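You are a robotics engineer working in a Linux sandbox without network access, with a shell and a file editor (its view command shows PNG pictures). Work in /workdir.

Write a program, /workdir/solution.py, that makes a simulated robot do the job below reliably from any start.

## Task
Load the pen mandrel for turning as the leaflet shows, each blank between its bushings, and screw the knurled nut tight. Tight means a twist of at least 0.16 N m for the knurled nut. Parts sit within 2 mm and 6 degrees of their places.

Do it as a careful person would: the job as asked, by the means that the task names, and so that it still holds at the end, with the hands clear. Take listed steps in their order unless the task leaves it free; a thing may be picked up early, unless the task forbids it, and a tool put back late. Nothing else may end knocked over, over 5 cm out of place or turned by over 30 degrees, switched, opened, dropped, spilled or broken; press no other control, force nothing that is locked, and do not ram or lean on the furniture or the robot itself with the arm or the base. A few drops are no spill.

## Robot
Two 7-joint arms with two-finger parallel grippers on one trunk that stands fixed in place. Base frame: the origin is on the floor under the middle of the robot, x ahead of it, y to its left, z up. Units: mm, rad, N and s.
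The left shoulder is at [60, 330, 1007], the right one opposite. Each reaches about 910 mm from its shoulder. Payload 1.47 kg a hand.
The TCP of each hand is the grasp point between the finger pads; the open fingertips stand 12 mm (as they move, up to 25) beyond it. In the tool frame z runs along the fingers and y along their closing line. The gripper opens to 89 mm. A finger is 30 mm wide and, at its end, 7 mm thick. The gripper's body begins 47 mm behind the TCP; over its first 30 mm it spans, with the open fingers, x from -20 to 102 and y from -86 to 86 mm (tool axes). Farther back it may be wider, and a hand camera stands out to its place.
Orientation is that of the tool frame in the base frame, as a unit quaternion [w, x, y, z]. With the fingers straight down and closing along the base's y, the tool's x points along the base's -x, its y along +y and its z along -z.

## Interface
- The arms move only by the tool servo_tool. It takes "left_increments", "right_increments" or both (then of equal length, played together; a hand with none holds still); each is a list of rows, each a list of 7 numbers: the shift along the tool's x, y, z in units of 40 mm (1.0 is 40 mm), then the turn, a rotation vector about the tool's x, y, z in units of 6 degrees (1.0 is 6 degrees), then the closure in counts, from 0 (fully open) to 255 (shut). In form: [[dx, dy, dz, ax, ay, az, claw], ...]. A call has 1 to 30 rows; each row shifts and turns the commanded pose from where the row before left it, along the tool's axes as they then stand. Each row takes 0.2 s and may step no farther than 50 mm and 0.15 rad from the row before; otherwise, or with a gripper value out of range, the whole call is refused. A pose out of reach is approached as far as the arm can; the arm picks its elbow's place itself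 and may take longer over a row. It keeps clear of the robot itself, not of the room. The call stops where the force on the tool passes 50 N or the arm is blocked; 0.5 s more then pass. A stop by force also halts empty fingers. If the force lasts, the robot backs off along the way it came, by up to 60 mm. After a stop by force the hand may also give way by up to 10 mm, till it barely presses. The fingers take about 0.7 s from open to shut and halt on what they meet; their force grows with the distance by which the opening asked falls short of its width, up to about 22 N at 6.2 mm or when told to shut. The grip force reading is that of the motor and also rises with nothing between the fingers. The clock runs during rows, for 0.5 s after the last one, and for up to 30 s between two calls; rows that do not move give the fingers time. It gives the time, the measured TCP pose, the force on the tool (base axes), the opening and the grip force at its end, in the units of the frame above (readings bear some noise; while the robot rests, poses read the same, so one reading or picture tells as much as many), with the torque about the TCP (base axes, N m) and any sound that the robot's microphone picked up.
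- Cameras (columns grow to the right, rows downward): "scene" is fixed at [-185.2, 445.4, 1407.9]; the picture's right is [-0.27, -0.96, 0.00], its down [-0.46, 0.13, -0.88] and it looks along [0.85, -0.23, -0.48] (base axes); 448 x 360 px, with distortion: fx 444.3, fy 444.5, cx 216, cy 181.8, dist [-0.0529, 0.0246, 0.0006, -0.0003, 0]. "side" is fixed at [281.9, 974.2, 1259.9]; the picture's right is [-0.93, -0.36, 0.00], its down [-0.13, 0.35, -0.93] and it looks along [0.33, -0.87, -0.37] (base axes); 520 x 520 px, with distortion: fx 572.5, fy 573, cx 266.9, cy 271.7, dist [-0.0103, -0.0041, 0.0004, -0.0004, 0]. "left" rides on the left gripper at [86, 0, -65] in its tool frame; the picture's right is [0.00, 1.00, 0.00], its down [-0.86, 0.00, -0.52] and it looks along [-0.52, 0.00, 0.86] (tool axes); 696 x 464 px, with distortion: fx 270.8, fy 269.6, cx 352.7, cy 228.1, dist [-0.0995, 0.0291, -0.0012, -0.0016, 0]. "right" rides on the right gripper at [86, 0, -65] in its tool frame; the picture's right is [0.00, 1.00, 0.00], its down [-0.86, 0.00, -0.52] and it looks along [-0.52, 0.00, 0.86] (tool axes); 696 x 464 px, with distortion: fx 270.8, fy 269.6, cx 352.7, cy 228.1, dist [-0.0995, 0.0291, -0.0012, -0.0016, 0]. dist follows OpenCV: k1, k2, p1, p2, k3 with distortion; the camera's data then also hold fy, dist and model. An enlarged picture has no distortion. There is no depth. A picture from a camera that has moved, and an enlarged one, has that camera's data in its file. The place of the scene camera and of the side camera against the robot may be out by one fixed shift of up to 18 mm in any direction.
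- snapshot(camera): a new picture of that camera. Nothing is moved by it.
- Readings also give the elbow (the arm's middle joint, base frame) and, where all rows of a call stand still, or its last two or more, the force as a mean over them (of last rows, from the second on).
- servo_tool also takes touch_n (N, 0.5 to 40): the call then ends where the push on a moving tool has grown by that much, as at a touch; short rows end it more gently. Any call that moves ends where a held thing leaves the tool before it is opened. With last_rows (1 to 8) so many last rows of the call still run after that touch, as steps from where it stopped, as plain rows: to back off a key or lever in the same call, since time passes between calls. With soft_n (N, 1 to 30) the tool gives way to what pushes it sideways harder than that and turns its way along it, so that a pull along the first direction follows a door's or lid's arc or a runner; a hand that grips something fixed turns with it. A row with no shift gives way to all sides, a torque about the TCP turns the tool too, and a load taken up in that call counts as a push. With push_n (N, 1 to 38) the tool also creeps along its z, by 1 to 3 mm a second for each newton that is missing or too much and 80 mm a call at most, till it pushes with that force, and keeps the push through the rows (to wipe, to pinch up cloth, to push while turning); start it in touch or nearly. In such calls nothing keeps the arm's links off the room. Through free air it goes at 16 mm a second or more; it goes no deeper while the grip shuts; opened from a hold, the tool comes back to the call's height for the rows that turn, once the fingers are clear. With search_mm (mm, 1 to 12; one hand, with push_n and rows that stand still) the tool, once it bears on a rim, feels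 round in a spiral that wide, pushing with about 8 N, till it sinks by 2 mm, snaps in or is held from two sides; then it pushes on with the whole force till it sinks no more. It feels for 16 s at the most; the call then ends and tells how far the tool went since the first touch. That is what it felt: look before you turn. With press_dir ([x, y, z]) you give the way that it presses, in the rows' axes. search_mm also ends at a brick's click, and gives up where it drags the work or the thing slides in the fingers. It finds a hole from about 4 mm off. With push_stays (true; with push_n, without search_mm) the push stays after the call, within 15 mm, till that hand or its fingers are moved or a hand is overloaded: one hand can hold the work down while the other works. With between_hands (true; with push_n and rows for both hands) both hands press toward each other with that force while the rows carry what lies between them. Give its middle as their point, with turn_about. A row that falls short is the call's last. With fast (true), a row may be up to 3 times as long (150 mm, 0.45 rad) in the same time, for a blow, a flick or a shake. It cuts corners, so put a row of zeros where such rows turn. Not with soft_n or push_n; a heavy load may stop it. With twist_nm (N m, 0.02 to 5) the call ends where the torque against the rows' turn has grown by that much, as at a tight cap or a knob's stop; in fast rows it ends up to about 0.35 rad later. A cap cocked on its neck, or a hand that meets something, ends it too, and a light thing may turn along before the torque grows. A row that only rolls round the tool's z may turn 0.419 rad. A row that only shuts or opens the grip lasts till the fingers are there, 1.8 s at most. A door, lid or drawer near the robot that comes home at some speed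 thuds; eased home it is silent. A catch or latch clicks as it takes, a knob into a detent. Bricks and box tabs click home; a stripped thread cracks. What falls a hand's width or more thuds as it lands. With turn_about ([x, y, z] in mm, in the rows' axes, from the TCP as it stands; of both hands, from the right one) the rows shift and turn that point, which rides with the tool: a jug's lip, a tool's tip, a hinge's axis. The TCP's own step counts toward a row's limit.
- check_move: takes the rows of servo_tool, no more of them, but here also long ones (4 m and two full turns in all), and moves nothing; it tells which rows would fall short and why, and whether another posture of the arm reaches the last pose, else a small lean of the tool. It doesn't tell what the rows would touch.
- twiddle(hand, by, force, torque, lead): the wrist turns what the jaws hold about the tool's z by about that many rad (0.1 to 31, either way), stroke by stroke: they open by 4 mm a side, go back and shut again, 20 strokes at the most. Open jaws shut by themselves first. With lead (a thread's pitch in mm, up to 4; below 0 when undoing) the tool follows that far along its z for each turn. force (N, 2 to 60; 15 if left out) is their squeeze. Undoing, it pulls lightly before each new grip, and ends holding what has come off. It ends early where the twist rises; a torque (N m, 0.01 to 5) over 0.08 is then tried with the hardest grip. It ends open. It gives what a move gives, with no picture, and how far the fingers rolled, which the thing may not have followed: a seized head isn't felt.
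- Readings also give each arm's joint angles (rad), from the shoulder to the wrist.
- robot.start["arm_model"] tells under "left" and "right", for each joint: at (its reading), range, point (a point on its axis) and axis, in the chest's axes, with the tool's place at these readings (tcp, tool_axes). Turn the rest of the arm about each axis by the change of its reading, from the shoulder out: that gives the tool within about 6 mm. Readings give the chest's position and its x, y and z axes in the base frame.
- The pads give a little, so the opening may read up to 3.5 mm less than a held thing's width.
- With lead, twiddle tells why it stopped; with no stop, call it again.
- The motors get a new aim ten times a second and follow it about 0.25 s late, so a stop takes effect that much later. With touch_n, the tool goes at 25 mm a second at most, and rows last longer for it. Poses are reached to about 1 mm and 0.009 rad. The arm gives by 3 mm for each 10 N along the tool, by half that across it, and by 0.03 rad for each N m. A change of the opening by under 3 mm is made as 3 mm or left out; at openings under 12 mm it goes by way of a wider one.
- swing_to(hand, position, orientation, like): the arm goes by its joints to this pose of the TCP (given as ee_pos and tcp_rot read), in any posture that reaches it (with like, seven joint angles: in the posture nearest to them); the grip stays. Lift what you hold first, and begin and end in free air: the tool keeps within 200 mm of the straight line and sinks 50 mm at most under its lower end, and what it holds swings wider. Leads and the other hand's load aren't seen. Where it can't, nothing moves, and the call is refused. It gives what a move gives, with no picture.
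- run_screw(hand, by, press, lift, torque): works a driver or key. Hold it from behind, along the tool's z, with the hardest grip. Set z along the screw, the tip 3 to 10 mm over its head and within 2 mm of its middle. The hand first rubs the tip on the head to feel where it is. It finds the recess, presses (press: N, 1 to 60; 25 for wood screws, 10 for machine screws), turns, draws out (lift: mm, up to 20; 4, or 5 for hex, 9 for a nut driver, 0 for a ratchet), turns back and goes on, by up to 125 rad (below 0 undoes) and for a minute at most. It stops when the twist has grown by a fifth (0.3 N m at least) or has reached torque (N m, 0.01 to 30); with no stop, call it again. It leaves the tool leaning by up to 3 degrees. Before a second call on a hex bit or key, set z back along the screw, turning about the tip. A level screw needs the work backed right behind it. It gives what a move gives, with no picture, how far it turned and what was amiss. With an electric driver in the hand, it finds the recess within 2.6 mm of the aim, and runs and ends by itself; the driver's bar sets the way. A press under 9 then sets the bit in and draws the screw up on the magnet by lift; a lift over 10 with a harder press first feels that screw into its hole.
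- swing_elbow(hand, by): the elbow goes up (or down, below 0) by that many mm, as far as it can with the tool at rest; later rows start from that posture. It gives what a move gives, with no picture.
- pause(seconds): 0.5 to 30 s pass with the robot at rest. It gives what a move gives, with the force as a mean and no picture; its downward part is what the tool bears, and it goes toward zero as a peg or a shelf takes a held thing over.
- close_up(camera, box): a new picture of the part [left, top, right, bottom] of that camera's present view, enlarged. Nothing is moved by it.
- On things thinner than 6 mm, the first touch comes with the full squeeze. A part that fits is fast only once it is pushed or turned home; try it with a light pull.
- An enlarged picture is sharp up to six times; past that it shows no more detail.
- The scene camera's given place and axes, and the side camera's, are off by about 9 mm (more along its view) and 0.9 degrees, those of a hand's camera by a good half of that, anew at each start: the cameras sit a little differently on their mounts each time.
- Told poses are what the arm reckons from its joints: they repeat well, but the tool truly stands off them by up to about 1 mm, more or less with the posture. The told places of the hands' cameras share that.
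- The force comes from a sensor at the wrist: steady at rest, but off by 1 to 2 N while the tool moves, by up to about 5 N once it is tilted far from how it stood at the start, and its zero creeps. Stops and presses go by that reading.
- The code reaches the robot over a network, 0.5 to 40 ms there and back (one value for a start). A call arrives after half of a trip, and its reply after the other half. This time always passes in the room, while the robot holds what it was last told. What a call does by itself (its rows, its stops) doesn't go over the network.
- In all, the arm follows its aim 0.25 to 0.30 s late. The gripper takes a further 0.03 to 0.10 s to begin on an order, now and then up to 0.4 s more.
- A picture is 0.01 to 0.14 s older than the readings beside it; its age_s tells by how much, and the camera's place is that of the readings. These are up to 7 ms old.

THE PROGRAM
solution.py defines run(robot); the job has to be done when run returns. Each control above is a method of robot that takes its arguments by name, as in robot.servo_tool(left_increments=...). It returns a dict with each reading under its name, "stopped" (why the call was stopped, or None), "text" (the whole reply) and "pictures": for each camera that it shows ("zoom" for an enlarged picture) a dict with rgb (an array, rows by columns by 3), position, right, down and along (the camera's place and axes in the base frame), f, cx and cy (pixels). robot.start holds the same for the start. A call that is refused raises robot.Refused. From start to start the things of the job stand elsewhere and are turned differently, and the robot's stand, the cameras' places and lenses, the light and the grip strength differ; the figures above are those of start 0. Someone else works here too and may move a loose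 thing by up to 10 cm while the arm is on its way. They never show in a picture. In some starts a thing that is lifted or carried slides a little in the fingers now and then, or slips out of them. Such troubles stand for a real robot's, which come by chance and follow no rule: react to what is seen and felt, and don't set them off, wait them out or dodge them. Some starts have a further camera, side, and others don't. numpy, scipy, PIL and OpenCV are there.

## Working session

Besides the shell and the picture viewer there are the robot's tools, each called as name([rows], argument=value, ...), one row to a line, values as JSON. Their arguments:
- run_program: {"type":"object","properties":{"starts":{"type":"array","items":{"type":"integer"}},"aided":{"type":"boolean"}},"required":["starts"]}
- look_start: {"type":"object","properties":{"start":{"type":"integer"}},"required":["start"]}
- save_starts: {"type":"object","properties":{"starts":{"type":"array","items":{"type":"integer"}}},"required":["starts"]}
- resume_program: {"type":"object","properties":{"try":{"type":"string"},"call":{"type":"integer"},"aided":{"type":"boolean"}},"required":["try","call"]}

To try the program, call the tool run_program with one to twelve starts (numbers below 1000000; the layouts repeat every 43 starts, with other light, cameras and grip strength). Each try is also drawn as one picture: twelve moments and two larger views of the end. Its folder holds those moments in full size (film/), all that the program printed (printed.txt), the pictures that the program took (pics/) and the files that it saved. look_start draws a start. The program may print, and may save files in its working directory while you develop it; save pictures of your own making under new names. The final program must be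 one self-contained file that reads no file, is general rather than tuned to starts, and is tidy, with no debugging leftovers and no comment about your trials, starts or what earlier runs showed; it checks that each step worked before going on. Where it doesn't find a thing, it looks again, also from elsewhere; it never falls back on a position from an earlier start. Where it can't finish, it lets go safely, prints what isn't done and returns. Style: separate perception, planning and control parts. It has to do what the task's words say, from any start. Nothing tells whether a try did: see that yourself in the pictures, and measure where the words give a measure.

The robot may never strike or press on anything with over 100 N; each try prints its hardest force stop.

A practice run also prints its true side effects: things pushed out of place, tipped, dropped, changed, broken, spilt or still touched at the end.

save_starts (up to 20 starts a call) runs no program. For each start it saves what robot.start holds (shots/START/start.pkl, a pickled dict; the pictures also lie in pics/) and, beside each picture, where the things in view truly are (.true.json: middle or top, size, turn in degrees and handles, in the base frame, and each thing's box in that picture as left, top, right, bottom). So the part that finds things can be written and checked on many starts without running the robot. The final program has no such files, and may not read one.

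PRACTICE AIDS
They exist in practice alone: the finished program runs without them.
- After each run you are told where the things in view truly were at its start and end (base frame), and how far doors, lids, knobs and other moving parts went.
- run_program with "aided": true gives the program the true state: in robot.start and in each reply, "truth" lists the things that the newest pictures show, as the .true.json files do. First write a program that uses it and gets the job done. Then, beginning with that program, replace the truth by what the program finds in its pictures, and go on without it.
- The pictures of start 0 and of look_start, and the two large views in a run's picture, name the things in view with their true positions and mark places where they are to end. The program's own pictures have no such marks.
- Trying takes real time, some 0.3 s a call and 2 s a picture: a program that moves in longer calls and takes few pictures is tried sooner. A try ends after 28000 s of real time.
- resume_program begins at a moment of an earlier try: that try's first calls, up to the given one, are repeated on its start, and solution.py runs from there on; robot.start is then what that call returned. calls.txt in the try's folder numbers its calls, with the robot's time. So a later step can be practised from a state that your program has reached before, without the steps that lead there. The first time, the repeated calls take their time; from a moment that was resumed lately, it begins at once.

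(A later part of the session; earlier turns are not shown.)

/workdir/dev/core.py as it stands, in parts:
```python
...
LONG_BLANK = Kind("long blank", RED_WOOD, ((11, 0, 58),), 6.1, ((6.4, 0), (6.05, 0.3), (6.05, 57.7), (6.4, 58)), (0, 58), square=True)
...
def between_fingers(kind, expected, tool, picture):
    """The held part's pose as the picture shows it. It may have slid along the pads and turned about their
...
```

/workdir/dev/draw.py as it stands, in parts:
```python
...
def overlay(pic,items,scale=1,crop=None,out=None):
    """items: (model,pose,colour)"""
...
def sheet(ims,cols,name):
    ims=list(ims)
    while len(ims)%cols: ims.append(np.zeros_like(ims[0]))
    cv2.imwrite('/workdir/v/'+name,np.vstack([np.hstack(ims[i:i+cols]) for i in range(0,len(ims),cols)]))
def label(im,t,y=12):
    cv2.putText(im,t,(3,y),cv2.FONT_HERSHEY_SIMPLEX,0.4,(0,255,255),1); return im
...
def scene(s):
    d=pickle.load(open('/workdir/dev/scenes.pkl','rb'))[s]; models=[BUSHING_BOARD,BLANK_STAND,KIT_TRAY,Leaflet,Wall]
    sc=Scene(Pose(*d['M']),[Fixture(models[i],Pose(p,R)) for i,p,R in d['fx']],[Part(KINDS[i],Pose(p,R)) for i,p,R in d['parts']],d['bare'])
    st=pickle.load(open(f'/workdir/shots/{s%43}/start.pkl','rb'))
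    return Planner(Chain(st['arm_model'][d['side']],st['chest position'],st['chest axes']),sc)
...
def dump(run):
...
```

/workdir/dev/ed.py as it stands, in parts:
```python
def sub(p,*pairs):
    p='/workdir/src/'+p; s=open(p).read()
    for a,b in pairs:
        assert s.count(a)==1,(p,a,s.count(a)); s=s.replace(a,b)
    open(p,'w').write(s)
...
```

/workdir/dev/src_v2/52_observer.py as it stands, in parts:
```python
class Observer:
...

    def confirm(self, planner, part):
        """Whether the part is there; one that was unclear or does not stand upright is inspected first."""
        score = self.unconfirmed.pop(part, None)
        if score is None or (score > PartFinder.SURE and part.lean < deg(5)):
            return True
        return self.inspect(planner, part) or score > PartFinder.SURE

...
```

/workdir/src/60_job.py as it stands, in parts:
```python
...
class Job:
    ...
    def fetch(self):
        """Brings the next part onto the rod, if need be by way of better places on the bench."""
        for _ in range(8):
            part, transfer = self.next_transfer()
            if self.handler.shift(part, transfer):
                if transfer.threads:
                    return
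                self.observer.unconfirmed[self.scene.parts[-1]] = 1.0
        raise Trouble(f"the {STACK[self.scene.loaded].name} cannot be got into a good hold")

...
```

```bash
cd /workdir && cat dev/spy.py && cat dev/d.sh && cat dev/dig.py
```

```text
import pickle, time, sys, resource
np.set_printoptions(suppress=True,precision=2,linewidth=190)
NAMES={'spacer':SPACER,'steel bushing':STEEL_BUSHING,'long pen blank':LONG_BLANK,'brass bushing':BRASS_BUSHING,'short pen blank':SHORT_BLANK,'black bushing':BLACK_BUSHING,'knurled nut':NUT}
STATE=dict(t=0,n=0,truth=[],job=None); DUMP=[]
def say(*a): (STATE.get('quiet') and a[0][:4]!='MESS') or print(f"[{STATE['n']:3d} {STATE['t']:5.0f}s]",*a,file=open('log.txt','a'))
def true_of(kind,p):
    c=[t for t in STATE['truth'] if NAMES.get(t['name']) is kind]
    if not c: return ''
    t=min(c,key=lambda t:np.linalg.norm(p-t['centre'])); return f"err {p-t['centre']} true tilt {t['tilt']}"
def pk(pic): return (pic.shot,[(b.pose.p,b.pose.R,b.half) for b in pic.blinds],STATE['job'].observer.arm.mount)
def traced(owner,name,show):
    g=owner if isinstance(owner,dict) else None
    f=g[name] if g else getattr(owner,name)
    def w(*a,**k):
        try: r=f(*a,**k)
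        except Trouble as e:
            if not getattr(e,'said',0): e.said=1; say('TROUBLE in',name,':',e)
            raise
        s=show(r,*a,**k) if show else None
        if s: say(name,s)
        return r
    if g: g[name]=w
    else: setattr(owner,name,w)
def st(a): return f"tilt {np.degrees(np.arctan2(a.tool.R[2,0],-a.tool.R[2,2])):.0f} az {np.degrees(wrap(hand_azimuth(a.tool)-STATE['job'].planner.chain.outward(a.tool.p))):.0f} c {a.cost:.1f} way {len(a.way)}"
def sh_transfer(t,pl,part):
    if not t: return f'{part.kind.name} NONE'
    return f"{part.kind.name}: {st(t.taking)} w {t.taking.hold.width:.0f}+{t.taking.opening-t.taking.hold.width:.0f}{' LOOSE roll %.0f'%np.degrees(np.arcsin(t.taking.tool.R[2,1])) if t.taking.hold.loose else ''} -> {'rod' if t.threads else 'bench lean %.0f'%np.degrees(Part(None,t.placing.part_pose).lean)} {st(t.placing)} drop {t.placing.drop}"
def sh_rest(r,part,pic,slack):
    DUMP.append(dict(tag='rest',n=STATE['n'],kind=KINDS.index(part.kind),pose=(part.pose.p,part.pose.R),pic=pk(pic)))
    return f"{r.score:.2f} shift {r.part.pose.p-part.pose.p} turn {np.degrees(turn_between(r.part.pose.R,part.pose.R)):.1f} lean {np.degrees(part.lean):.0f} {true_of(part.kind,r.part.pose.p)}"
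def sh_held(r,kind,exp,tool,pic):
    ax=facing(hand_azimuth(tool),0)*[1,-1,-1]
    DUMP.append(dict(tag='held',n=STATE['n'],kind=KINDS.index(kind),pose=(exp.p,exp.R),tool=(tool.p,tool.R),pic=pk(pic)))
    return f"{support(kind,r,pic)/100:.2f} shift {(r.p-exp.p)@ax} turn {np.degrees(rotation_vector(r.R@exp.R.T)@ax)} {true_of(kind,r.p)}"
def sh_rod(r,sc,pic):
    DUMP.append(dict(tag='rod',n=STATE['n'],loaded=sc.loaded,M=(sc.mandrel.p,sc.mandrel.R),pic=pk(pic)))
    return f"{STACK[sc.loaded].name} {np.array(r)} {true_of(STACK[sc.loaded],sc.seat(sc.loaded).p)}"
G=globals()
traced(Planner,'transfer',sh_transfer); traced(G,'resting',sh_rest); traced(G,'between_fingers',sh_held); traced(G,'on_rod',sh_rod)
traced(G,'find_tip',lambda r,pic,M,s: STATE['job'].scene and f"{r[0]-STATE['job'].scene.tip} {r[1]:.2f}")
traced(G,'calibrate',lambda r,s,a: f"{r[0].p} yaw {np.degrees(r[0].yaw):.1f} mount {r[1][:3]} {np.degrees(r[1][3:])} views {len(s)} anchors {len(a)}")
def off(s):
    c=[t for t in STATE.get('all',[]) if NAMES.get(t['name']) is s.part.kind]
    if not c: return ''
    t=min(c,key=lambda t:np.linalg.norm(s.part.pose.p-t['centre'])); e=np.linalg.norm(s.part.pose.p-t['centre']); a=abs(t['tilt']-np.degrees(s.part.lean))
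    return f" WRONG({t['centre']} {t['tilt']}deg)" if e>5 or min(a,abs(180-a-2*min(t['tilt'],np.degrees(s.part.lean))) if s.part.kind.reversible else 99)>12 else ''
def missing(r,kinds):
    return ''.join(f"; MISSING {k.name} {[(t['centre'],t['tilt']) for t in STATE.get('all',[])[::-1] if NAMES.get(t['name']) is k][:2]} 9deg 0" for k in set(kinds) if sum(s.part.kind is k for s in r)<kinds.count(k))
traced(PartFinder,'find_all',lambda r,pf,kinds:'; '.join(f"{s.part.kind.name} {s.part.pose.p.round()}{off(s)} {np.degrees(s.part.lean):.0f}deg {s.score:.2f}" for s in r)+missing(r,kinds))
_survey=Observer.survey
def survey(self,pl): STATE['all']=[]; _survey(self,pl)
Observer.survey=survey
traced(PartFinder,'identify',lambda r,self,kind,*a,**k: k and (f"{kind.name} {r.score:.2f}"+(f" {r.part.pose.p} lean {np.degrees(r.part.lean):.0f} {true_of(kind,r.part.pose.p)}" if r.part else '')))
def sh_feel(r,arm,push):
    h=STATE['job'].handler
    return f"over goal {h.over_goal():.1f} lateral {(h.held_pose.p-h.tip)[:2]} F {arm.force}"
traced(Arm,'feel_down',sh_feel)
traced(Handler,'touch_down',lambda r,h,d,*a,**k: (r or h.hold) and f"{r} "+(f"over goal {h.over_goal():.1f}" if h.hold else f"z {h.arm.pose.p[2]:.1f}"))
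traced(Job,'report',lambda r,j,why:str(why))
for n in ('take','carry','set_down','thread','tighten','reseat'): traced(Handler,n,None)
def sh_follow(r,arm,*route):
    route=route[:4] if flat_distance(route[-1].p,STATE['job'].scene.tip)<60 else route[:2]
    STATE['route']=f"lift {route[0].p[2]-arm.aim.p[2]:.0f} across {flat_distance(route[0].p,route[1].p):.0f} turn {np.degrees(turn_between(route[0].R,route[1].R)):.0f}"+(f" back {flat_distance(route[2].p,route[3].p):.0f}" if route[2:] else ''); return f"{r} "+STATE['route']
traced(Arm,'can_follow',sh_follow)
def pp(p): return (p.p,p.R)
_lr=Planner.low_routes
def lr(self,hold,tool,joints,t):
    sc=self.scene; models=[BUSHING_BOARD,BLANK_STAND,KIT_TRAY,Leaflet,Wall]
    DUMP.append(dict(tag='route',n=STATE['n'],M=pp(sc.mandrel),loaded=sc.loaded,fix=[(models.index(f.model),pp(f.pose)) for f in sc.fixtures],parts=[(KINDS.index(p.kind),pp(p.pose)) for p in sc.parts],
        hold=(KINDS.index(hold.kind),pp(hold.pose),hold.width),tool=pp(tool),joints=joints,threads=t.threads,placing=(pp(t.placing.tool),t.placing.cost,[pp(w) for w in t.placing.way]),chain=self.chain.__dict__|{'tool':pp(self.chain.tool)}))
    return _lr(self,hold,tool,joints,t)
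Planner.low_routes=lr
traced(Handler,'descend',lambda r,h,s: h.hold and 'HIGH carry')
traced(Arm,'raise_elbow',lambda r,arm,q: STATE['job'].handler and STATE['job'].handler.hold and q is not None and np.abs(arm.joints-q).max()>.8 and f"wanted {q} got {arm.joints}")
for n in ('fetch','finish','take_stock'): traced(Job,n,None)
def sh_travel(r,arm,pose,joints=None):
    n=STATE.pop('ref',0); q=arm.chain.solve(pose) if joints is None else joints
    if n or not r or np.abs(arm.joints-q).max()>.5: return f"{r} refusals {n} wanted {q} got {arm.joints}"
traced(Arm,'travel',sh_travel)
_init=Job.__init__
def init(self,robot): STATE['job']=self; _init(self,robot)
Job.__init__=init
_run=run
def run(robot):
    class Spy:
        def __getattr__(self,n):
            f=getattr(robot,n)
            if n in('start','Refused'): return f
            def g(**k):
                try: r=f(**k)
                except robot.Refused as e: (say('refused',n,e) if n!='swing_to' else STATE.update(ref=STATE.get('ref',0)+1)); raise
                STATE['n']+=1; STATE['t']=r.get('t',STATE['t'])
                if n=='swing_elbow': say(n,k)
                if n=='twiddle': say(n,r.get('fingers rolled'),r[k['hand']+'_ee_pos'])
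                if r.get('truth'): STATE['truth']=r['truth']; STATE['all']=[t for t in STATE.get('all',[]) if t not in r['truth']][-40:]+r['truth']
                if r.get('stopped') and 'touch_n' not in k and 'search_mm' not in k: say(n,'stopped:',r['stopped'])
                for key in r:
                    if 'out of reach' in key or 'sound' in key: say(n,key,r[key])
                return r
            return g
    t0=time.process_time()
    try: _run(Spy())
    finally: pickle.dump(DUMP,open('dump.pkl','wb'))
    say('END loaded',STATE['job'].scene and STATE['job'].scene.loaded,f'cpu {time.process_time()-t0:.0f} rss {resource.getrusage(0).ru_maxrss/1024:.0f}')
python3 /workdir/dev/dig.py "$@" | grep -v "on_rod\|TROUBLE.*slipped\|raise_elbow\|MESS dropped" | sed 's/INJECT slip at/INJ/; s/true tilt/tt/; s/knurled //g; s/ bushing//g; s/ way [0-9]//g; s/ flips.*| tw/ tw/' | cut -c1-${W:-200}
import sys,glob,re
import numpy as np
def vec(l,k):
    m=re.search(k+r' \[([^\]]*)\]',l); return np.array(m.group(1).split(),float) if m else np.zeros(3)
for pat in sys.argv[1:]:
  for f in sorted(glob.glob(f'/workdir/runs/{pat}*/log.txt')):
    print('==',f.split('/')[3]); prev=''; rods=[]; flips=[]; tw=0; lifts=[]
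    for l in open(f):
        l=l.rstrip()
        if not l or l.startswith('....'): continue
        w=l.split(']',1)[-1].split(); k=w[0] if w else ''; show=True
        if k=='calibrate': show='views 6 anchors 1' not in l
        elif k=='find_all': l=l[:13]+' survey '+'; '.join(s for s in l[22:].split('; ') if 'WRONG' in s or ' 0deg' not in s or float(s.split()[-1])<.38)+f" n={l.count('deg')}"
        elif k=='transfer': show='bench' in l or 'NONE' in l or max(map(float,re.findall(r' c ([\d.]+)',l)))>6 or 'drop 0' not in l
        elif k=='resting':
            if prev.split(']',1)[-1].split()[0]=='resting' and prev[:5]==l[:5]: flips.append(prev.split()[prev.split().index('resting')+1]+'/'+w[1]); show=False
            else: show=float(w[1])<.33 or np.abs(vec(l,'shift')).max()>2.5
        elif k=='between_fingers': show=float(w[1])<.12 or np.abs(vec(l,'shift')).max()>2 or np.abs(vec(l,'turn')).max()>3 or 3<int(w[-1] if w[-1].isdigit() else 0)%90<87
        elif k=='find_tip': show=float(w[-1])>.5 and np.abs(vec(l,'find_tip')).max()>1
        elif k=='touch_down': show='True' in l and 'goal' in l and float(w[-1])>2 or ' z ' in l
        elif k=='feel_down': show=float(w[3])>1.5
        elif k=='on_rod':
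            v=vec(l,'(?:spacer|bushing|blank|nut)'); rods.append(f'{v[0]:.1f}:{v[1]:.2f}'); show=False
        elif k=='travel': show='False' in l
        elif k=='swing_elbow': show=False
        elif k=='can_follow': show='False' in l; lifts+=[w[3]]*(not show)
        elif k=='twiddle':
            show='stopped' in l and 'torque asked' not in l
            if 'stopped' not in l: tw+=float(w[1]) if w[1]!='None' else 0
        if show: print(re.sub(r' +',' ',l)[:230])
        prev=l
    print('   rod',' '.join(rods),'| flips',' '.join(flips),f'| twiddle {tw:.1f} | lifts',' '.join(lifts))
```

```bash
cd /workdir && cat dev/ed.py && cp -r src dev/src_v3 && awk 'length>130 {print FILENAME": "FNR": "length}' src/*.py | wc -l && awk 'length>120' src/*.py | wc -l; python3 -m pyflakes --version; python3 -m black --version; python3 -m ruff --version
```

```text
def sub(p,*pairs):
    p='/workdir/src/'+p; s=open(p).read()
    for a,b in pairs:
        assert s.count(a)==1,(p,a,s.count(a)); s=s.replace(a,b)
    open(p,'w').write(s)
def cut(p,a,b,new):
    p='/workdir/src/'+p; s=open(p).read(); i=s.index(a); j=s.index(b,i) if b else len(s); open(p,'w').write(s[:i]+new+s[j:])
27
64
python3.13: No module named pyflakes
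python3.13: No module named black
python3.13: No module named ruff
```

```bash
cd /workdir && cat > /tmp/e1.py <<'EOF'
import sys; sys.path.insert(0,'/workdir/dev')
from ed import *
sub('52_observer.py',
 ('''    def confirm(self, planner, part):''','''    def vouch_for(self, part):
        """Notes a part that the hand has just set down: it is there, but may have rolled."""
        self.unconfirmed[part] = 1.0

    def confirm(self, planner, part):'''))
sub('60_job.py',
 ('self.observer.unconfirmed[self.scene.parts[-1]] = 1.0','self.observer.vouch_for(self.scene.parts[-1])'))
EOF
python3 /tmp/e1.py && dev/build.sh dev/spy.py && python3 -c "import solution"
```

```text
(no output)
```

run_program(starts=[319,320,321,322,323,324])

```text
start 319: the program ran to its end; ended at 543 s after 257 calls; force stops 0; side effects: none; picture: runs/040_start319/film.png
truly, at the start (base frame, mm): spacer middle [638.0, 264.0, 737.0], turned -80.0 degrees; steel bushing middle [526.0, 465.0, 754.0], turned -50.0 degrees; long pen blank middle [690.0, 151.0, 774.0], turned -19.0 degrees; brass bushing middle [558.0, 427.0, 758.0], turned -50.0 degrees; short pen blank middle [735.0, 146.0, 769.0], turned 146.0 degrees; black bushing middle [620.0, 373.0, 739.0], turned -32.0 degrees; spacer middle [486.0, 287.0, 737.0], turned 144.0 degrees; knurled nut middle [656.0, 424.0, 752.0], turned -123.0 degrees
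truly, at the end (base frame, mm): spacer middle [663.0, 310.0, 771.0], turned -124.0 degrees; steel bushing middle [663.0, 310.0, 787.0], turned -62.0 degrees; long pen blank middle [663.0, 310.0, 819.0], turned 45.0 degrees; brass bushing middle [663.0, 310.0, 854.0], turned -68.0 degrees; short pen blank middle [663.0, 310.0, 884.0], turned -135.0 degrees; black bushing middle [663.0, 310.0, 910.0], turned 9.0 degrees; spacer middle [663.0, 310.0, 927.0], turned 100.0 degrees; knurled nut middle [663.0, 310.0, 942.0], turned 92.0 degrees
The mandrel is loaded and its nut is tight.

start 320: the program ran to its end; ended at 681 s after 327 calls; force stops 0; side effects: none; picture: runs/040_start320/film.png
truly, at the start (base frame, mm): spacer middle [555.0, 54.0, 737.0], turned 70.0 degrees; steel bushing middle [653.0, 46.0, 754.0], turned -108.0 degrees; long pen blank middle [630.0, -363.0, 774.0], turned -102.0 degrees; brass bushing middle [637.0, -2.0, 758.0], turned -108.0 degrees; short pen blank middle [618.0, -422.0, 769.0], turned -102.0 degrees; black bushing middle [621.0, -49.0, 754.0], turned -108.0 degrees; spacer middle [563.0, -255.0, 737.0], turned 50.0 degrees; knurled nut middle [671.0, -65.0, 752.0], turned -108.0 degrees
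truly, at the end (base frame, mm): spacer middle [688.0, -200.0, 927.0], turned 41.0 degrees; steel bushing middle [688.0, -200.0, 787.0], turned -108.0 degrees; long pen blank middle [688.0, -200.0, 819.0], turned 90.0 degrees; brass bushing middle [688.0, -200.0, 854.0], turned -111.0 degrees; short pen blank middle [688.0, -200.0, 884.0], turned -90.0 degrees; black bushing middle [688.0, -200.0, 910.0], turned -110.0 degrees; spacer middle [688.0, -200.0, 771.0], turned 49.0 degrees; knurled nut middle [688.0, -200.0, 942.0], turned 123.0 degrees
The mandrel is loaded and its nut is tight.

start 321: the program ran to its end; ended at 539 s after 251 calls; force stops 0; side effects: none; picture: runs/040_start321/film.png
truly, at the start (base frame, mm): spacer middle [549.0, -256.0, 737.0], turned -132.0 degrees; steel bushing middle [610.0, -21.0, 754.0], turned -72.0 degrees; long pen blank middle [637.0, -376.0, 759.0], turned -44.0 degrees; brass bushing middle [626.0, -69.0, 758.0], turned -72.0 degrees; short pen blank middle [606.0, -474.0, 769.0], turned -106.0 degrees; black bushing middle [641.0, -116.0, 754.0], turned -72.0 degrees; spacer middle [557.0, -191.0, 737.0], turned 164.0 degrees; knurled nut middle [706.0, -111.0, 752.0], turned 97.0 degrees
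truly, at the end (base frame, mm): spacer middle [688.0, -250.0, 771.0], turned -132.0 degrees; steel bushing middle [688.0, -250.0, 787.0], turned -77.0 degrees; long pen blank middle [688.0, -250.0, 819.0], turned 0.0 degrees; brass bushing middle [688.0, -250.0, 854.0], turned -77.0 degrees; short pen blank middle [688.0, -250.0, 884.0], turned -90.0 degrees; black bushing middle [688.0, -250.0, 910.0], turned -71.0 degrees; spacer middle [688.0, -250.0, 927.0], turned 133.0 degrees; knurled nut middle [688.0, -250.0, 942.0], turned -60.0 degrees
The mandrel is loaded and its nut is tight.

start 322: the program ran to its end; ended at 564 s after 249 calls; force stops 0; side effects: none; picture: runs/040_start322/film.png
truly, at the start (base frame, mm): spacer middle [516.0, 335.0, 737.0], turned 81.0 degrees; steel bushing middle [448.0, 456.0, 754.0], turned -49.0 degrees; long pen blank middle [699.0, 223.0, 759.0], turned -168.0 degrees; brass bushing middle [481.0, 418.0, 758.0], turned -49.0 degrees; short pen blank middle [741.0, 59.0, 769.0], turned -128.0 degrees; black bushing middle [514.0, 380.0, 754.0], turned -49.0 degrees; spacer middle [442.0, 360.0, 737.0], turned 112.0 degrees; knurled nut middle [553.0, 415.0, 752.0], turned -49.0 degrees
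truly, at the end (base frame, mm): spacer middle [664.0, 310.0, 771.0], turned 44.0 degrees; steel bushing middle [664.0, 310.0, 787.0], turned -93.0 degrees; long pen blank middle [664.0, 310.0, 819.0], turned -135.0 degrees; brass bushing middle [663.0, 310.0, 854.0], turned -69.0 degrees; short pen blank middle [663.0, 310.0, 884.0], turned -45.0 degrees; black bushing middle [663.0, 310.0, 910.0], turned -35.0 degrees; spacer middle [663.0, 310.0, 927.0], turned 67.0 degrees; knurled nut middle [663.0, 310.0, 942.0], turned -163.0 degrees
The mandrel is loaded and its nut is tight.

start 323: the program ran to its end; ended at 811 s after 420 calls; force stops 0; side effects: none; picture: runs/040_start323/film.png
truly, at the start (base frame, mm): spacer middle [720.0, 28.0, 737.0], turned 129.0 degrees; steel bushing middle [554.0, -86.0, 754.0], turned -27.0 degrees; long pen blank middle [717.0, -386.0, 774.0], turned -11.0 degrees; brass bushing middle [558.0, -121.0, 758.0], turned -84.0 degrees; short pen blank middle [676.0, -430.0, 769.0], turned 178.0 degrees; black bushing middle [563.0, -171.0, 754.0], turned -84.0 degrees; spacer middle [767.0, -330.0, 737.0], turned 49.0 degrees; knurled nut middle [615.0, -166.0, 752.0], turned -84.0 degrees; bushing board middle [584.0, -119.0, 743.0], turned -84.0 degrees
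truly, at the end (base frame, mm): spacer middle [688.0, -250.0, 771.0], turned 132.0 degrees; steel bushing middle [688.0, -250.0, 787.0], turned 32.0 degrees; long pen blank middle [688.0, -250.0, 819.0], turned 90.0 degrees; brass bushing middle [688.0, -250.0, 854.0], turned -79.0 degrees; short pen blank middle [688.0, -250.0, 884.0], turned -179.0 degrees; black bushing middle [688.0, -250.0, 910.0], turned -84.0 degrees; spacer middle [688.0, -250.0, 927.0], turned 13.0 degrees; knurled nut middle [688.0, -250.0, 942.0], turned 146.0 degrees
The mandrel is loaded and its nut is tight.

start 324: the program ran to its end; ended at 570 s after 276 calls; force stops 0; side effects: none; picture: runs/040_start324/film.png
truly, at the start (base frame, mm): spacer middle [617.0, 279.0, 737.0], turned 159.0 degrees; steel bushing middle [459.0, 370.0, 754.0], turned -95.0 degrees; long pen blank middle [703.0, 235.0, 759.0], turned -4.0 degrees; brass bushing middle [497.0, 353.0, 758.0], turned 14.0 degrees; short pen blank middle [787.0, 123.0, 769.0], turned -21.0 degrees; black bushing middle [549.0, 316.0, 754.0], turned -24.0 degrees; spacer middle [409.0, 429.0, 737.0], turned 116.0 degrees; knurled nut middle [569.0, 364.0, 752.0], turned -24.0 degrees
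truly, at the end (base frame, mm): spacer middle [663.0, 309.0, 771.0], turned 110.0 degrees; steel bushing middle [663.0, 309.0, 787.0], turned -54.0 degrees; long pen blank middle [663.0, 310.0, 819.0], turned -45.0 degrees; brass bushing middle [663.0, 310.0, 854.0], turned 36.0 degrees; short pen blank middle [663.0, 310.0, 884.0], turned 45.0 degrees; black bushing middle [663.0, 310.0, 910.0], turned -40.0 degrees; spacer middle [663.0, 310.0, 927.0], turned 41.0 degrees; knurled nut middle [663.0, 310.0, 942.0], turned -162.0 degrees
The mandrel is loaded and its nut is tight.
```

```bash
cd /workdir && W=250 bash dev/d.sh 040
```

```text
== 040_start319
[ 33 38s] survey n=8
[167 263s] transfer black: tilt 45 az -50 c 4.5 w 16+16 -> rod tilt 45 az 2 c 0.3 drop 3
[256 543s] END loaded 8 cpu 37 rss 602
   rod 1.3:0.77 1.6:0.73 -0.5:0.68 1.3:0.70 0.7:0.65 0.4:0.75 0.7:0.83 8.8:0.58 1.9:0.57 | twiddle 33.5 | lifts 35 35 35 20 20 35 20 20
== 040_start320
[ 33 36s] survey n=8
[ 47 66s] find_tip [0.08 1.48 0. ] 0.92
[ 53 74s] touch_down True over goal 176.8
[ 54 82s] feel_down over goal 97.9 lateral [-0.51 -0.4 ] F [-0.45 -0.15 0.92]
[ 74 114s] find_tip [0.1 1.3 0. ] 0.92
[ 96 148s] servo_tool stopped: stopped in row 9 (right hand): the held thing left the tool; the commanded pose is now the measured one
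[120 164s] survey long blank [ 635. -242. 742.] 90deg 0.47 n=6
[125 189s] identify long blank 0.51 [ 637.7 -241.4 740.85] lean 90
[125 189s] transfer long blank: tilt 62 az -9 c 0.2 w 58+16 -> bench lean 90 tilt -0 az 10 c 0.1 drop 0
[152 238s] identify long blank 0.65 [ 559.95 -142.23 741.04] lean 90
[275 444s] find_tip [-0.09 1.5 0. ] 0.91
[327 681s] END loaded 8 cpu 67 rss 599
   rod -0.5:0.74 0.1:0.72 12.4:0.17 -1.1:0.76 -0.2:0.71 -0.8:0.70 -0.5:0.79 -0.2:0.60 7.6:0.62 1.0:0.65 | twiddle 33.5 | lifts 20 35 20 35 35 35 20 20 35 20
== 040_start321
[ 33 36s] survey n=8
[ 80 120s] touch_down True over goal 162.7
[ 81 129s] feel_down over goal 83.6 lateral [-0.26 -0.53] F [-0.79 -1.3 2.1 ]
[181 289s] touch_down True over goal 39.3
[251 539s] END loaded 8 cpu 36 rss 599
   rod -0.8:0.73 -0.5:0.72 -2.6:0.67 -1.1:0.71 -1.4:0.66 -1.4:0.80 -1.1:0.69 7.0:0.60 0.1:0.64 | twiddle 33.6 | lifts 35 35 35 35 20 20 20 20
== 040_start322
[ 33 36s] survey n=8
[ 54 79s] touch_down True over goal 177.3
[ 55 88s] feel_down over goal 97.5 lateral [-0.44 0.06] F [-0.23 0.44 0.65]
[ 81 130s] touch_down True over goal 163.1
[ 82 138s] feel_down over goal 83.1 lateral [-0.19 -0.22] F [-0.46 0.11 0.65]
[249 564s] END loaded 8 cpu 41 rss 599
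   rod 0.4:0.71 0.1:0.76 0.7:0.68 0.4:0.77 -0.2:0.71 0.1:0.76 -0.2:0.71 7.9:0.62 1.3:0.63 | twiddle 33.1 | lifts 35 35 35 35 20 20 35 35
== 040_start323
[ 33 38s] survey n=8
[ 33 38s] transfer spacer: tilt 12 az 0 c 0.1 w 15+16 -> bench lean 0 tilt 12 az -7 c 0.1 drop 0
[ 47 69s] between_fingers 0.29 shift [-1.44 0.15 -1.85] turn [-0.08 -3.13 -0. ]
[ 98 158s] touch_down True over goal 163.1
[ 99 170s] feel_down over goal 83.7 lateral [-0.51 0.43] F [-0.13 0.07 -0.19]
[120 208s] between_fingers 0.44 shift [ 6.07 -1.27 2.1 ] turn [ -0.07 -20.87 -0.07]
[122 212s] between_fingers 0.49 shift [4.47 0.43 4.31] turn [-0.08 -5.5 -0.03]
[122 212s] TROUBLE in thread : the long blank has slid too far in the fingers
[124 219s] descend HIGH carry
[153 244s] survey n=6
[166 277s] between_fingers 0.44 shift [-11.73 -0.66 4.03] turn [ 0.05 10.68 -0.08]
[168 280s] between_fingers 0.45 shift [-4.63 -0.01 4.01] turn [ 0.05 5.22 -0.08]
[182 306s] TROUBLE in finish : the long blank is not on the rod
[205 318s] survey long blank [ 756. -159. 742.] 90deg 0.58 n=6
[212 345s] identify long blank 0.71 [ 755.99 -159.11 741.06] lean 90
[228 375s] descend HIGH carry
[261 427s] touch_down True over goal 92.6
[262 439s] feel_down over goal 12.9 lateral [-0.29 0.44] F [-1.4 -0.32 0.93]
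[283 473s] between_fingers 0.50 shift [ 0.28 0.39 -2.72] turn [ 0.02 -1.38 -0.1 ]
[334 548s] servo_tool stopped: stopped in row 7 (right hand): the held thing left the tool; the commanded pose is now the measured one
[353 563s] survey n=2
[418 811s] END loaded 8 cpu 98 rss 599
   rod 2.5:0.74 2.2:0.74 13.9:0.16 13.9:0.17 13.9:0.18 1.0:0.72 1.6:0.73 0.7:0.72 1.6:0.77 0.1:0.26 1.3:0.72 9.1:0.62 2.2:0.62 | twiddle 33.0 | lifts 110 55 35 20 20 35 20 20 20 20 20
== 040_start324
[ 33 37s] survey n=8
[108 180s] descend HIGH carry
[142 233s] touch_down True over goal 99.8
[143 241s] feel_down over goal 20.7 lateral [-0.19 0.18] F [ 0.14 -0.14 0.68]
[269 570s] END loaded 8 cpu 41 rss 602
   rod -0.8:0.77 0.4:0.74 1.3:0.73 1.0:0.72 -0.2:0.72 0.4:0.78 0.4:0.73 8.5:0.64 1.6:0.66 | twiddle 33.5 | lifts 35 35 35 20 20 35 20
```

View /workdir/runs/040_start323/film.png

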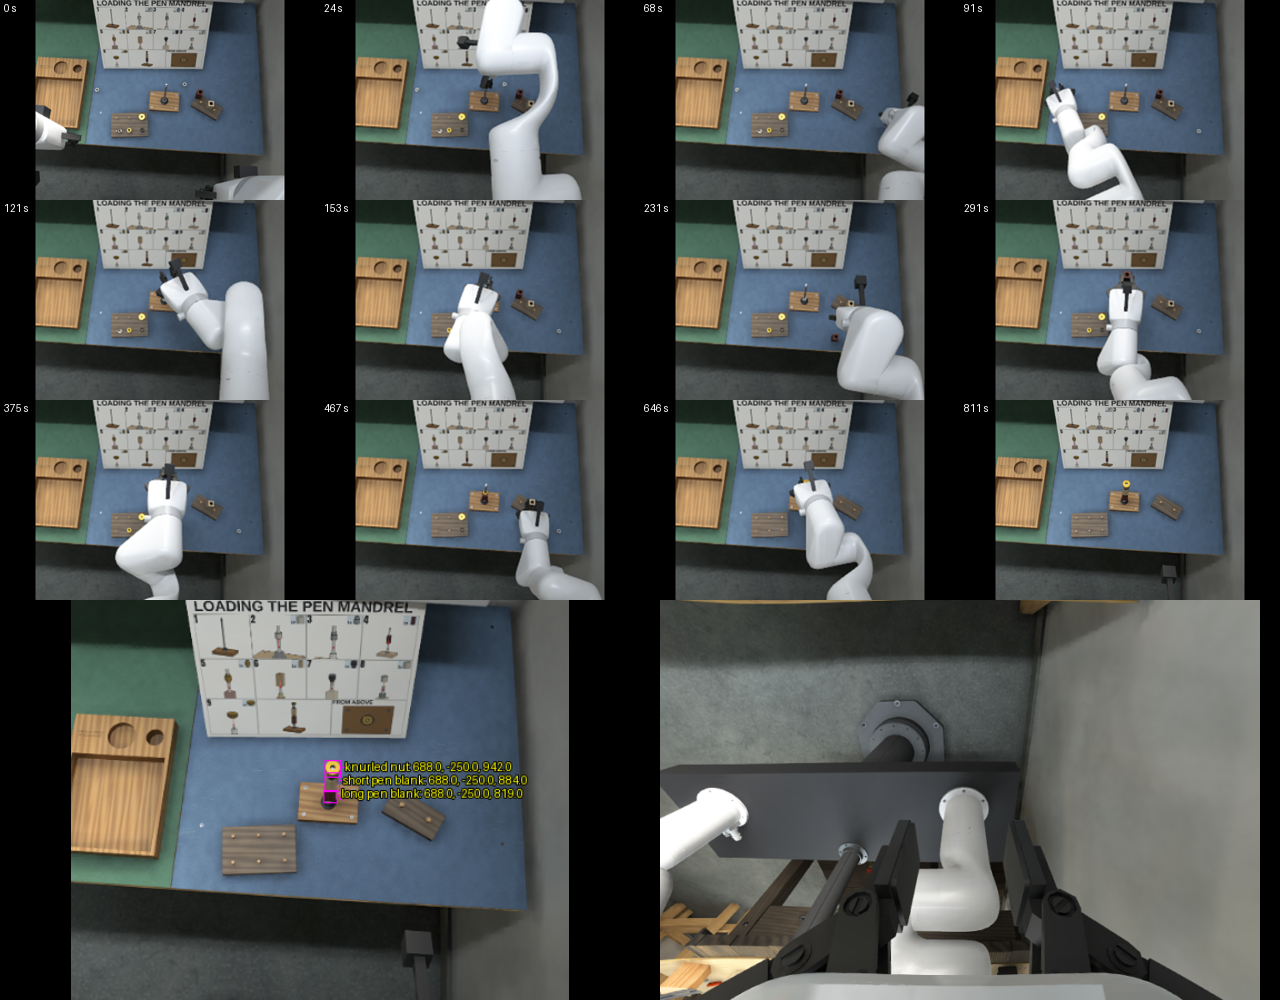

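```bash
cd /workdir && sed -n '/^\[1[0-9][0-9] /p;/^\[2[0-3][0-9] /p' runs/040_start323/log.txt | cut -c1-220; sed -n '112,185p' runs/040_start323/calls.txt | cut -c1-170; ls runs/040_start323/pics | wc -l
```

```text
[101   174s] touch_down True over goal 0.9
[105   183s] on_rod steel bushing [2.2  0.74] 
[105   183s] transfer long blank: tilt 45 az 85 c 1.3 way 1 w 22+16 -> rod tilt 45 az -7 c 0.6 way 1 drop 0
[109   190s] resting 0.49 shift [-0.45 -0.28  0.12] turn 0.2 lean 0 
[116   199s] can_follow True lift 20 across 234 turn 0 back 125
[120   208s] between_fingers 0.44 shift [ 6.07 -1.27  2.1 ] turn [ -0.07 -20.87  -0.07] 
[120   208s] find_tip [-0.12  0.52  0.  ] 0.93
[122   212s] between_fingers 0.49 shift [4.47 0.43 4.31] turn [-0.08 -5.5  -0.03] 
[122   212s] find_tip [-0.45  0.99  0.  ] 0.93
[122   212s] TROUBLE in thread : the long blank has slid too far in the fingers
[124   219s] descend HIGH carry
[126   222s] between_fingers 0.28 shift [ 0.15 -0.17 -0.08] turn [-0.02 -0.38 -0.14] 
[128   227s] touch_down True over goal -49.0
[132   234s] on_rod long blank [13.9   0.16] 
[153   244s] find_all long blank [ 546. -376.  760.] 0deg 0.66; knurled nut [ 617. -167.  753.] 0deg 0.48; brass bushing [ 559. -123.  758.] 0deg 0.52; short blank [ 678. -432.  770.] 0deg 0.67; spacer [ 586. -552.  739.
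[153   244s] transfer long blank: tilt 62 az 5 c 0.5 way 1 w 22+16 -> rod tilt 62 az -7 c 0.1 way 1 drop 0
[157   262s] resting 0.49 shift [-0.75  0.09 -0.44] turn 0.4 lean 0 
[162   270s] can_follow True lift 20 across 149 turn 0 back 35
[166   277s] between_fingers 0.44 shift [-11.73  -0.66   4.03] turn [ 0.05 10.68 -0.08] 
[166   277s] find_tip [1.83 0.94 0.  ] 0.35
[168   280s] between_fingers 0.45 shift [-4.63 -0.01  4.01] turn [ 0.05  5.22 -0.08] 
[168   280s] find_tip [ 2.22  1.66 -0.  ] 0.30
[170   284s] between_fingers 0.40 shift [-0.05  0.06 -0.03] turn [-0.08 -0.05  0.09] 
[170   284s] find_tip [-3.47  2.71  0.  ] 0.31
[176   294s] touch_down False over goal 142.6
[178   299s] touch_down False over goal -3.9
[182   306s] on_rod long blank [13.9   0.17] 
[182   306s] TROUBLE in finish : the long blank is not on the rod
[184   307s] on_rod long blank [13.9   0.18] 
[205   318s] find_all long blank [ 756. -159.  742.] 90deg 0.58; knurled nut [ 617. -167.  753.] 0deg 0.44; brass bushing [ 559. -123.  758.] 0deg 0.47; short blank [ 678. -432.  771.] 0deg 0.60; spacer [ 586. -552.  738
[212   345s] identify long blank 0.71 [ 755.99 -159.11  741.06] lean 90 
[212   345s] transfer long blank: tilt -28 az 169 c 3.4 way 1 w 22+16 -> rod tilt 62 az -7 c 0.1 way 1 drop 0
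[216   353s] resting 0.59 shift [ 0.23 -0.36  0.51] turn 0.1 lean 90 
[228   375s] travel True refusals 2 wanted [ 0.59  0.1  -0.25  2.19  1.01 -0.34 -0.8 ] got [ 0.58  0.1  -0.24  2.18  1.02 -0.34 -0.8 ]
[228   375s] descend HIGH carry
[230   376s] between_fingers 0.79 shift [ 1.21 -0.08  0.48] turn [ 0.09  1.29 -0.  ] 
[230   376s] find_tip [1.01 1.37 0.  ] 0.41
[235   385s] touch_down False over goal 142.7
[237   390s] touch_down True over goal -0.1
112 193.2 s servo_tool
113 196.4 s servo_tool
114 197.6 s servo_tool
115 198.8 s servo_tool
116 199.3 s check_move
117 200.9 s servo_tool
118 207.1 s servo_tool
119 208.1 s servo_tool
120 208.2 s close_up
121 211.8 s servo_tool
122 211.8 s close_up
123 216.5 s servo_tool
124 219.3 s swing_to
125 221.5 s servo_tool
126 221.6 s close_up
127 225.8 s servo_tool
128 226.9 s servo_tool
129 228.1 s servo_tool
130 231.1 s servo_tool
131 234.0 s swing_to
132 234.0 s close_up
133 236.4 s servo_tool
134 238.9 s swing_to
135 238.9 s close_up
136 239.0 s close_up
137 239.0 s close_up
138 239.1 s close_up
139 240.3 s swing_to
140 240.4 s close_up
141 240.4 s close_up
142 240.5 s close_up
143 240.5 s close_up
144 242.7 s swing_to
145 242.7 s close_up
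146 242.8 s close_up
147 242.8 s close_up
148 242.9 s close_up
149 244.1 s swing_to
150 244.2 s close_up
151 244.2 s close_up
152 244.3 s close_up
153 244.3 s close_up
154 257.8 s servo_tool
155 260.1 s swing_to
156 262.1 s servo_tool
157 262.1 s close_up
158 263.5 s servo_tool
159 266.7 s servo_tool
160 267.9 s servo_tool
161 269.5 s servo_tool
162 269.7 s check_move
163 271.3 s servo_tool
164 275.7 s servo_tool
165 276.7 s servo_tool
166 276.7 s close_up
167 280.5 s servo_tool
168 280.6 s close_up
169 284.2 s servo_tool
170 284.2 s close_up
171 287.7 s servo_tool
172 288.9 s servo_tool
173 290.1 s servo_tool
174 291.3 s servo_tool
175 292.5 s servo_tool
176 294.5 s servo_tool
177 296.9 s servo_tool
178 299.1 s servo_tool
179 300.2 s servo_tool
180 303.6 s servo_tool
181 305.7 s swing_to
182 305.7 s close_up
183 307.3 s swing_to
184 307.4 s close_up
185 309.7 s servo_tool
220
```

```bash
cd /workdir && cat dev/draw.py | head -90; ls runs/040_start323/pics | sed -n '1,220p' | tr '\n' ' ' | cut -c1-1500
```

```text
import sys; sys.path.insert(0,'/workdir/dev')
from core import *
import pickle,glob
np.set_printoptions(suppress=True,precision=2,linewidth=190)
def overlay(pic,items,scale=1,crop=None,out=None):
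    """items: (model,pose,colour)"""
    im=np.ascontiguousarray(pic.rgb[...,::-1]); o=np.zeros(2)
    if crop is not None:
        c=pic.project(crop[0]); h=crop[1]*pic.scale(crop[0]); scale=out/(2*h); o=c-h
        im=cv2.warpAffine(im,np.array([[scale,0,-o[0]*scale],[0,scale,-o[1]*scale]]),(out,out),flags=cv2.INTER_CUBIC)
    elif scale!=1: im=cv2.warpAffine(im,np.array([[scale,0,0],[0,scale,0]],float),(int(im.shape[1]*scale),int(im.shape[0]*scale)),flags=cv2.INTER_CUBIC)
    for model,pose,col in items:
        loc,_=pic.outline(model,pose,1.5)
        if len(loc):
            for x,y in (pic.project(pose.to_world(loc))-o)*scale: cv2.circle(im,(int(x*16),int(y*16)),10,col,-1,cv2.LINE_AA,4)
    return im
def sheet(ims,cols,name):
    ims=list(ims)
    while len(ims)%cols: ims.append(np.zeros_like(ims[0]))
    cv2.imwrite('/workdir/v/'+name,np.vstack([np.hstack(ims[i:i+cols]) for i in range(0,len(ims),cols)]))
def label(im,t,y=12):
    cv2.putText(im,t,(3,y),cv2.FONT_HERSHEY_SIMPLEX,0.4,(0,255,255),1); return im
NAMES={'spacer':SPACER,'steel bushing':STEEL_BUSHING,'long pen blank':LONG_BLANK,'brass bushing':BRASS_BUSHING,'short pen blank':SHORT_BLANK,'black bushing':BLACK_BUSHING,'knurled nut':NUT}
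def surveys(): return {int(f.split('start')[1].split('/')[0]):f for f in sorted(glob.glob('/workdir/runs/01[5-7]_start*/survey.pkl')) if 'start86' not in f}
def load(s):
    d=pickle.load(open(surveys()[s],'rb'))
    d['views']=[[Picture(shot,d['mount'],[Box(Pose(p,R),h) for p,R,h in bl]) for shot,bl in v] for v in d['views']]
    d['M']=Pose(*d['M']); tr=[]
    for t in d['truth']:
        if not any(t['name']==o['name'] and np.linalg.norm(np.subtract(t['centre'],o['centre']))<4 for o in tr): tr.append(t)
    d['truth']=tr; d['by']={t['name']:t for t in tr}
    return d
def true_parts(d):
    dz=d['M'].p[2]-748
    out=[]
    for t in d['truth']:
        if t['name'] in NAMES:
            out.append(Part(NAMES[t['name']],Pose(np.array(t['centre'])+[0,0,dz],rotation(deg(t['yaw'])*UP)@rotation(deg(t['tilt'])*EY))))
    return sorted(out,key=lambda p:KINDS.index(p.kind))
def best_tile(view,p):
    ok=[q for q in view if q.frames(p,15)]
    return min(ok,key=lambda q:np.abs(q.project(p)/q.rgb.shape[1::-1]-.5).max()) if ok else None
def scene(s):
    d=pickle.load(open('/workdir/dev/scenes.pkl','rb'))[s]; models=[BUSHING_BOARD,BLANK_STAND,KIT_TRAY,Leaflet,Wall]
    sc=Scene(Pose(*d['M']),[Fixture(models[i],Pose(p,R)) for i,p,R in d['fx']],[Part(KINDS[i],Pose(p,R)) for i,p,R in d['parts']],d['bare'])
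    st=pickle.load(open(f'/workdir/shots/{s%43}/start.pkl','rb'))
    return Planner(Chain(st['arm_model'][d['side']],st['chest position'],st['chest axes']),sc)
def describe(pl,t):
    if not t: return 'NONE'
    def st(a): return f"tilt {np.degrees(np.arctan2(a.tool.R[2,0],-a.tool.R[2,2])):.0f} az {np.degrees(wrap(hand_azimuth(a.tool)-pl.chain.outward(a.tool.p))):.0f} c {a.cost:.1f}"
    return f"{st(t.taking)} w {t.taking.hold.width:.0f}+{t.taking.opening-t.taking.hold.width:.0f}{' LOOSE roll %.0f'%np.degrees(np.arcsin(t.taking.tool.R[2,1])) if t.taking.hold.loose else ''} -> {'rod' if t.threads else 'bench lean %.0f'%np.degrees(Part(None,t.placing.part_pose).lean)} {st(t.placing)} drop {t.placing.drop}"
def topview(pl,centre,half=130,size=330,extra=()):
    sc=pl.scene; M=sc.mandrel; c=M.to_local(centre)[:2]; k=size/2/half; im=np.full((size,size,3),255,np.uint8)
    def px(p): l=M.to_local(p)[...,:2]-c; return np.stack([size/2+k*l[...,0],size/2-k*l[...,1]],-1)
    for so,col in [(s,(0,0,0)) for s in sc.solids()[1:]]+[(s,(0,0,255)) for s in extra]:
        if so.half.max()>1000: continue
        pts=so.pose.to_world(grid(*[[-h,h] for h in so.half])) if isinstance(so,Box) else so.pose.to_world(np.vstack([circle(so.half[0],z,16)[0] for z in(-so.half[2],so.half[2])]))
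        cv2.polylines(im,[cv2.convexHull(px(pts).astype(np.int32))],True,col,1)
    d=unit((pl.chain.shoulder-centre)*[1,1,0]); cv2.line(im,tuple(px(centre+d*60).astype(int)),tuple(px(centre+d*130).astype(int)),(0,160,0),1)
    return im
def dump(run):
    D=pickle.load(open(glob.glob(f'/workdir/runs/{run}*/dump.pkl')[0],'rb'))
    for d in D:
        if 'pic' not in d: continue
        shot,bl,mount=d['pic']; d['pic']=Picture(shot,mount,[Box(Pose(p,R),h) for p,R,h in bl])
        for k in ('pose','tool','M'):
            if k in d: d[k]=Pose(*d[k])
        if 'kind' in d: d['kind']=KINDS[d['kind']]
    return D
def routed(d):
    """planner, hold, tool, joints, transfer of a 'route' dump"""
    models=[BUSHING_BOARD,BLANK_STAND,KIT_TRAY,Leaflet,Wall]
    sc=Scene(Pose(*d['M']),[Fixture(models[i],Pose(*p)) for i,p in d['fix']],[Part(KINDS[i],Pose(*p)) for i,p in d['parts']],None,d['loaded'])
    ch=Chain.__new__(Chain); ch.__dict__.update(d['chain']); ch.tool=Pose(*ch.tool)
    hold=Hold(KINDS[d['hold'][0]],Pose(*d['hold'][1]),d['hold'][2]); t,c,w=d['placing']
    return Planner(ch,sc),hold,Pose(*d['tool']),d['joints'],Transfer(None,Stance(hold,Pose(*t),hold.width+8,c,0,[Pose(*x) for x in w]),d['threads'])
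import json,re
def run_surveys(run,most=99):
    """(scene, views) of each survey of a run, rebuilt from its pictures and log"""
    d=glob.glob(f'/workdir/runs/{run}*/')[0]; l=[x for x in open(d+'log.txt') if 'calibrate' in x][0]
    v=[np.array(x.split(),float) for x in re.findall(r'\[([^\]s]*)\]',l)]; yaw=float(re.search(r'yaw (\S+)',l).group(1))
    M=yawed(v[0],deg(yaw)); mount=np.r_[v[1],deg(v[2])]
    M=yawed(M.p,M.yaw+np.pi*(M.R[:,1]@(M.p-[60,330*np.sign(M.p[1]),0])<0))
    out=[]; views=[]; cur=[]; last=-99
    for f in sorted(glob.glob(d+'pics/*_zoom.json')):
        j=json.load(open(f)); n=int(f.split('/')[-1].split('_')[0])
        if abs(j['f']-609)>40 or abs(j['cx']-348)<60:
            if len(views)>=2: out.append((M,views))
            if len(out)>=most: return out
            views=[]; cur=[]; continue
000_left.json 000_left.png 000_right.json 000_right.png 000_scene.json 000_scene.png 000_side.json 000_side.png 004_zoom.json 004_zoom.png 007_zoom.json 007_zoom.png 009_zoom.json 009_zoom.png 012_zoom.json 012_zoom.png 014_zoom.json 014_zoom.png 017_zoom.json 017_zoom.png 020_zoom.json 020_zoom.png 025_zoom.json 025_zoom.png 026_zoom.json 026_zoom.png 027_zoom.json 027_zoom.png 028_zoom.json 028_zoom.png 031_zoom.json 031_zoom.png 032_zoom.json 032_zoom.png 033_zoom.json 033_zoom.png 034_zoom.json 034_zoom.png 036_zoom.json 036_zoom.png 037_zoom.json 037_zoom.png 038_zoom.json 038_zoom.png 039_zoom.json 039_zoom.png 044_zoom.json 044_zoom.png 057_zoom.json 057_zoom.png 068_zoom.json 068_zoom.png 082_zoom.json 082_zoom.png 097_zoom.json 097_zoom.png 103_zoom.json 103_zoom.png 114_zoom.json 114_zoom.png 129_zoom.json 129_zoom.png 133_zoom.json 133_zoom.png 146_zoom.json 146_zoom.png 148_zoom.json 148_zoom.png 153_zoom.json 153_zoom.png 160_zoom.json 160_zoom.png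 163_zoom.json 163_zoom.png 164_zoom.json 164_zoom.png 165_zoom.json 165_zoom.png 166_zoom.json 166_zoom.png 168_zoom.json 168_zoom.png 169_zoom.json 169_zoom.png 170_zoom.json 170_zoom.png 171_zoom.json 171_zoom.png 173_zoom.json 173_zoom.png 174_zoom.json 174_zoom.png 175_zoom.json 175_zoom.png 176_zoom.json 176_zoom.png 179_zoom.json 179_zoom.png 180_zoom.json 180_zoom.png 181_zoom.json 181_zoom.png 182_zoom.json 182_zoom.png 187_zoom.json 187_zoom.png 197_zoom.json 197_zoom.png 199_zoom.json 199_zoom.png 201_zoom.js
```

```bash
cd /workdir && cat > /tmp/a.py <<'EOF'
import sys; sys.path.insert(0,'/workdir/dev')
from draw import *
D=[d for d in dump('040_start323') if d['tag']=='held' and d['kind'] is LONG_BLANK]
ims=[]
for d in D[:6]:
    r=between_fingers(d['kind'],d['pose'],d['tool'],d['pic'])
    im=overlay(d['pic'],[(d['kind'],d['pose'],(255,255,0)),(d['kind'],r,(0,255,0))])
    ims.append(label(im,str(d['n'])))
sheet(ims,2,'a.png')
EOF
python3 /tmp/a.py
```

```text
(no output)
```

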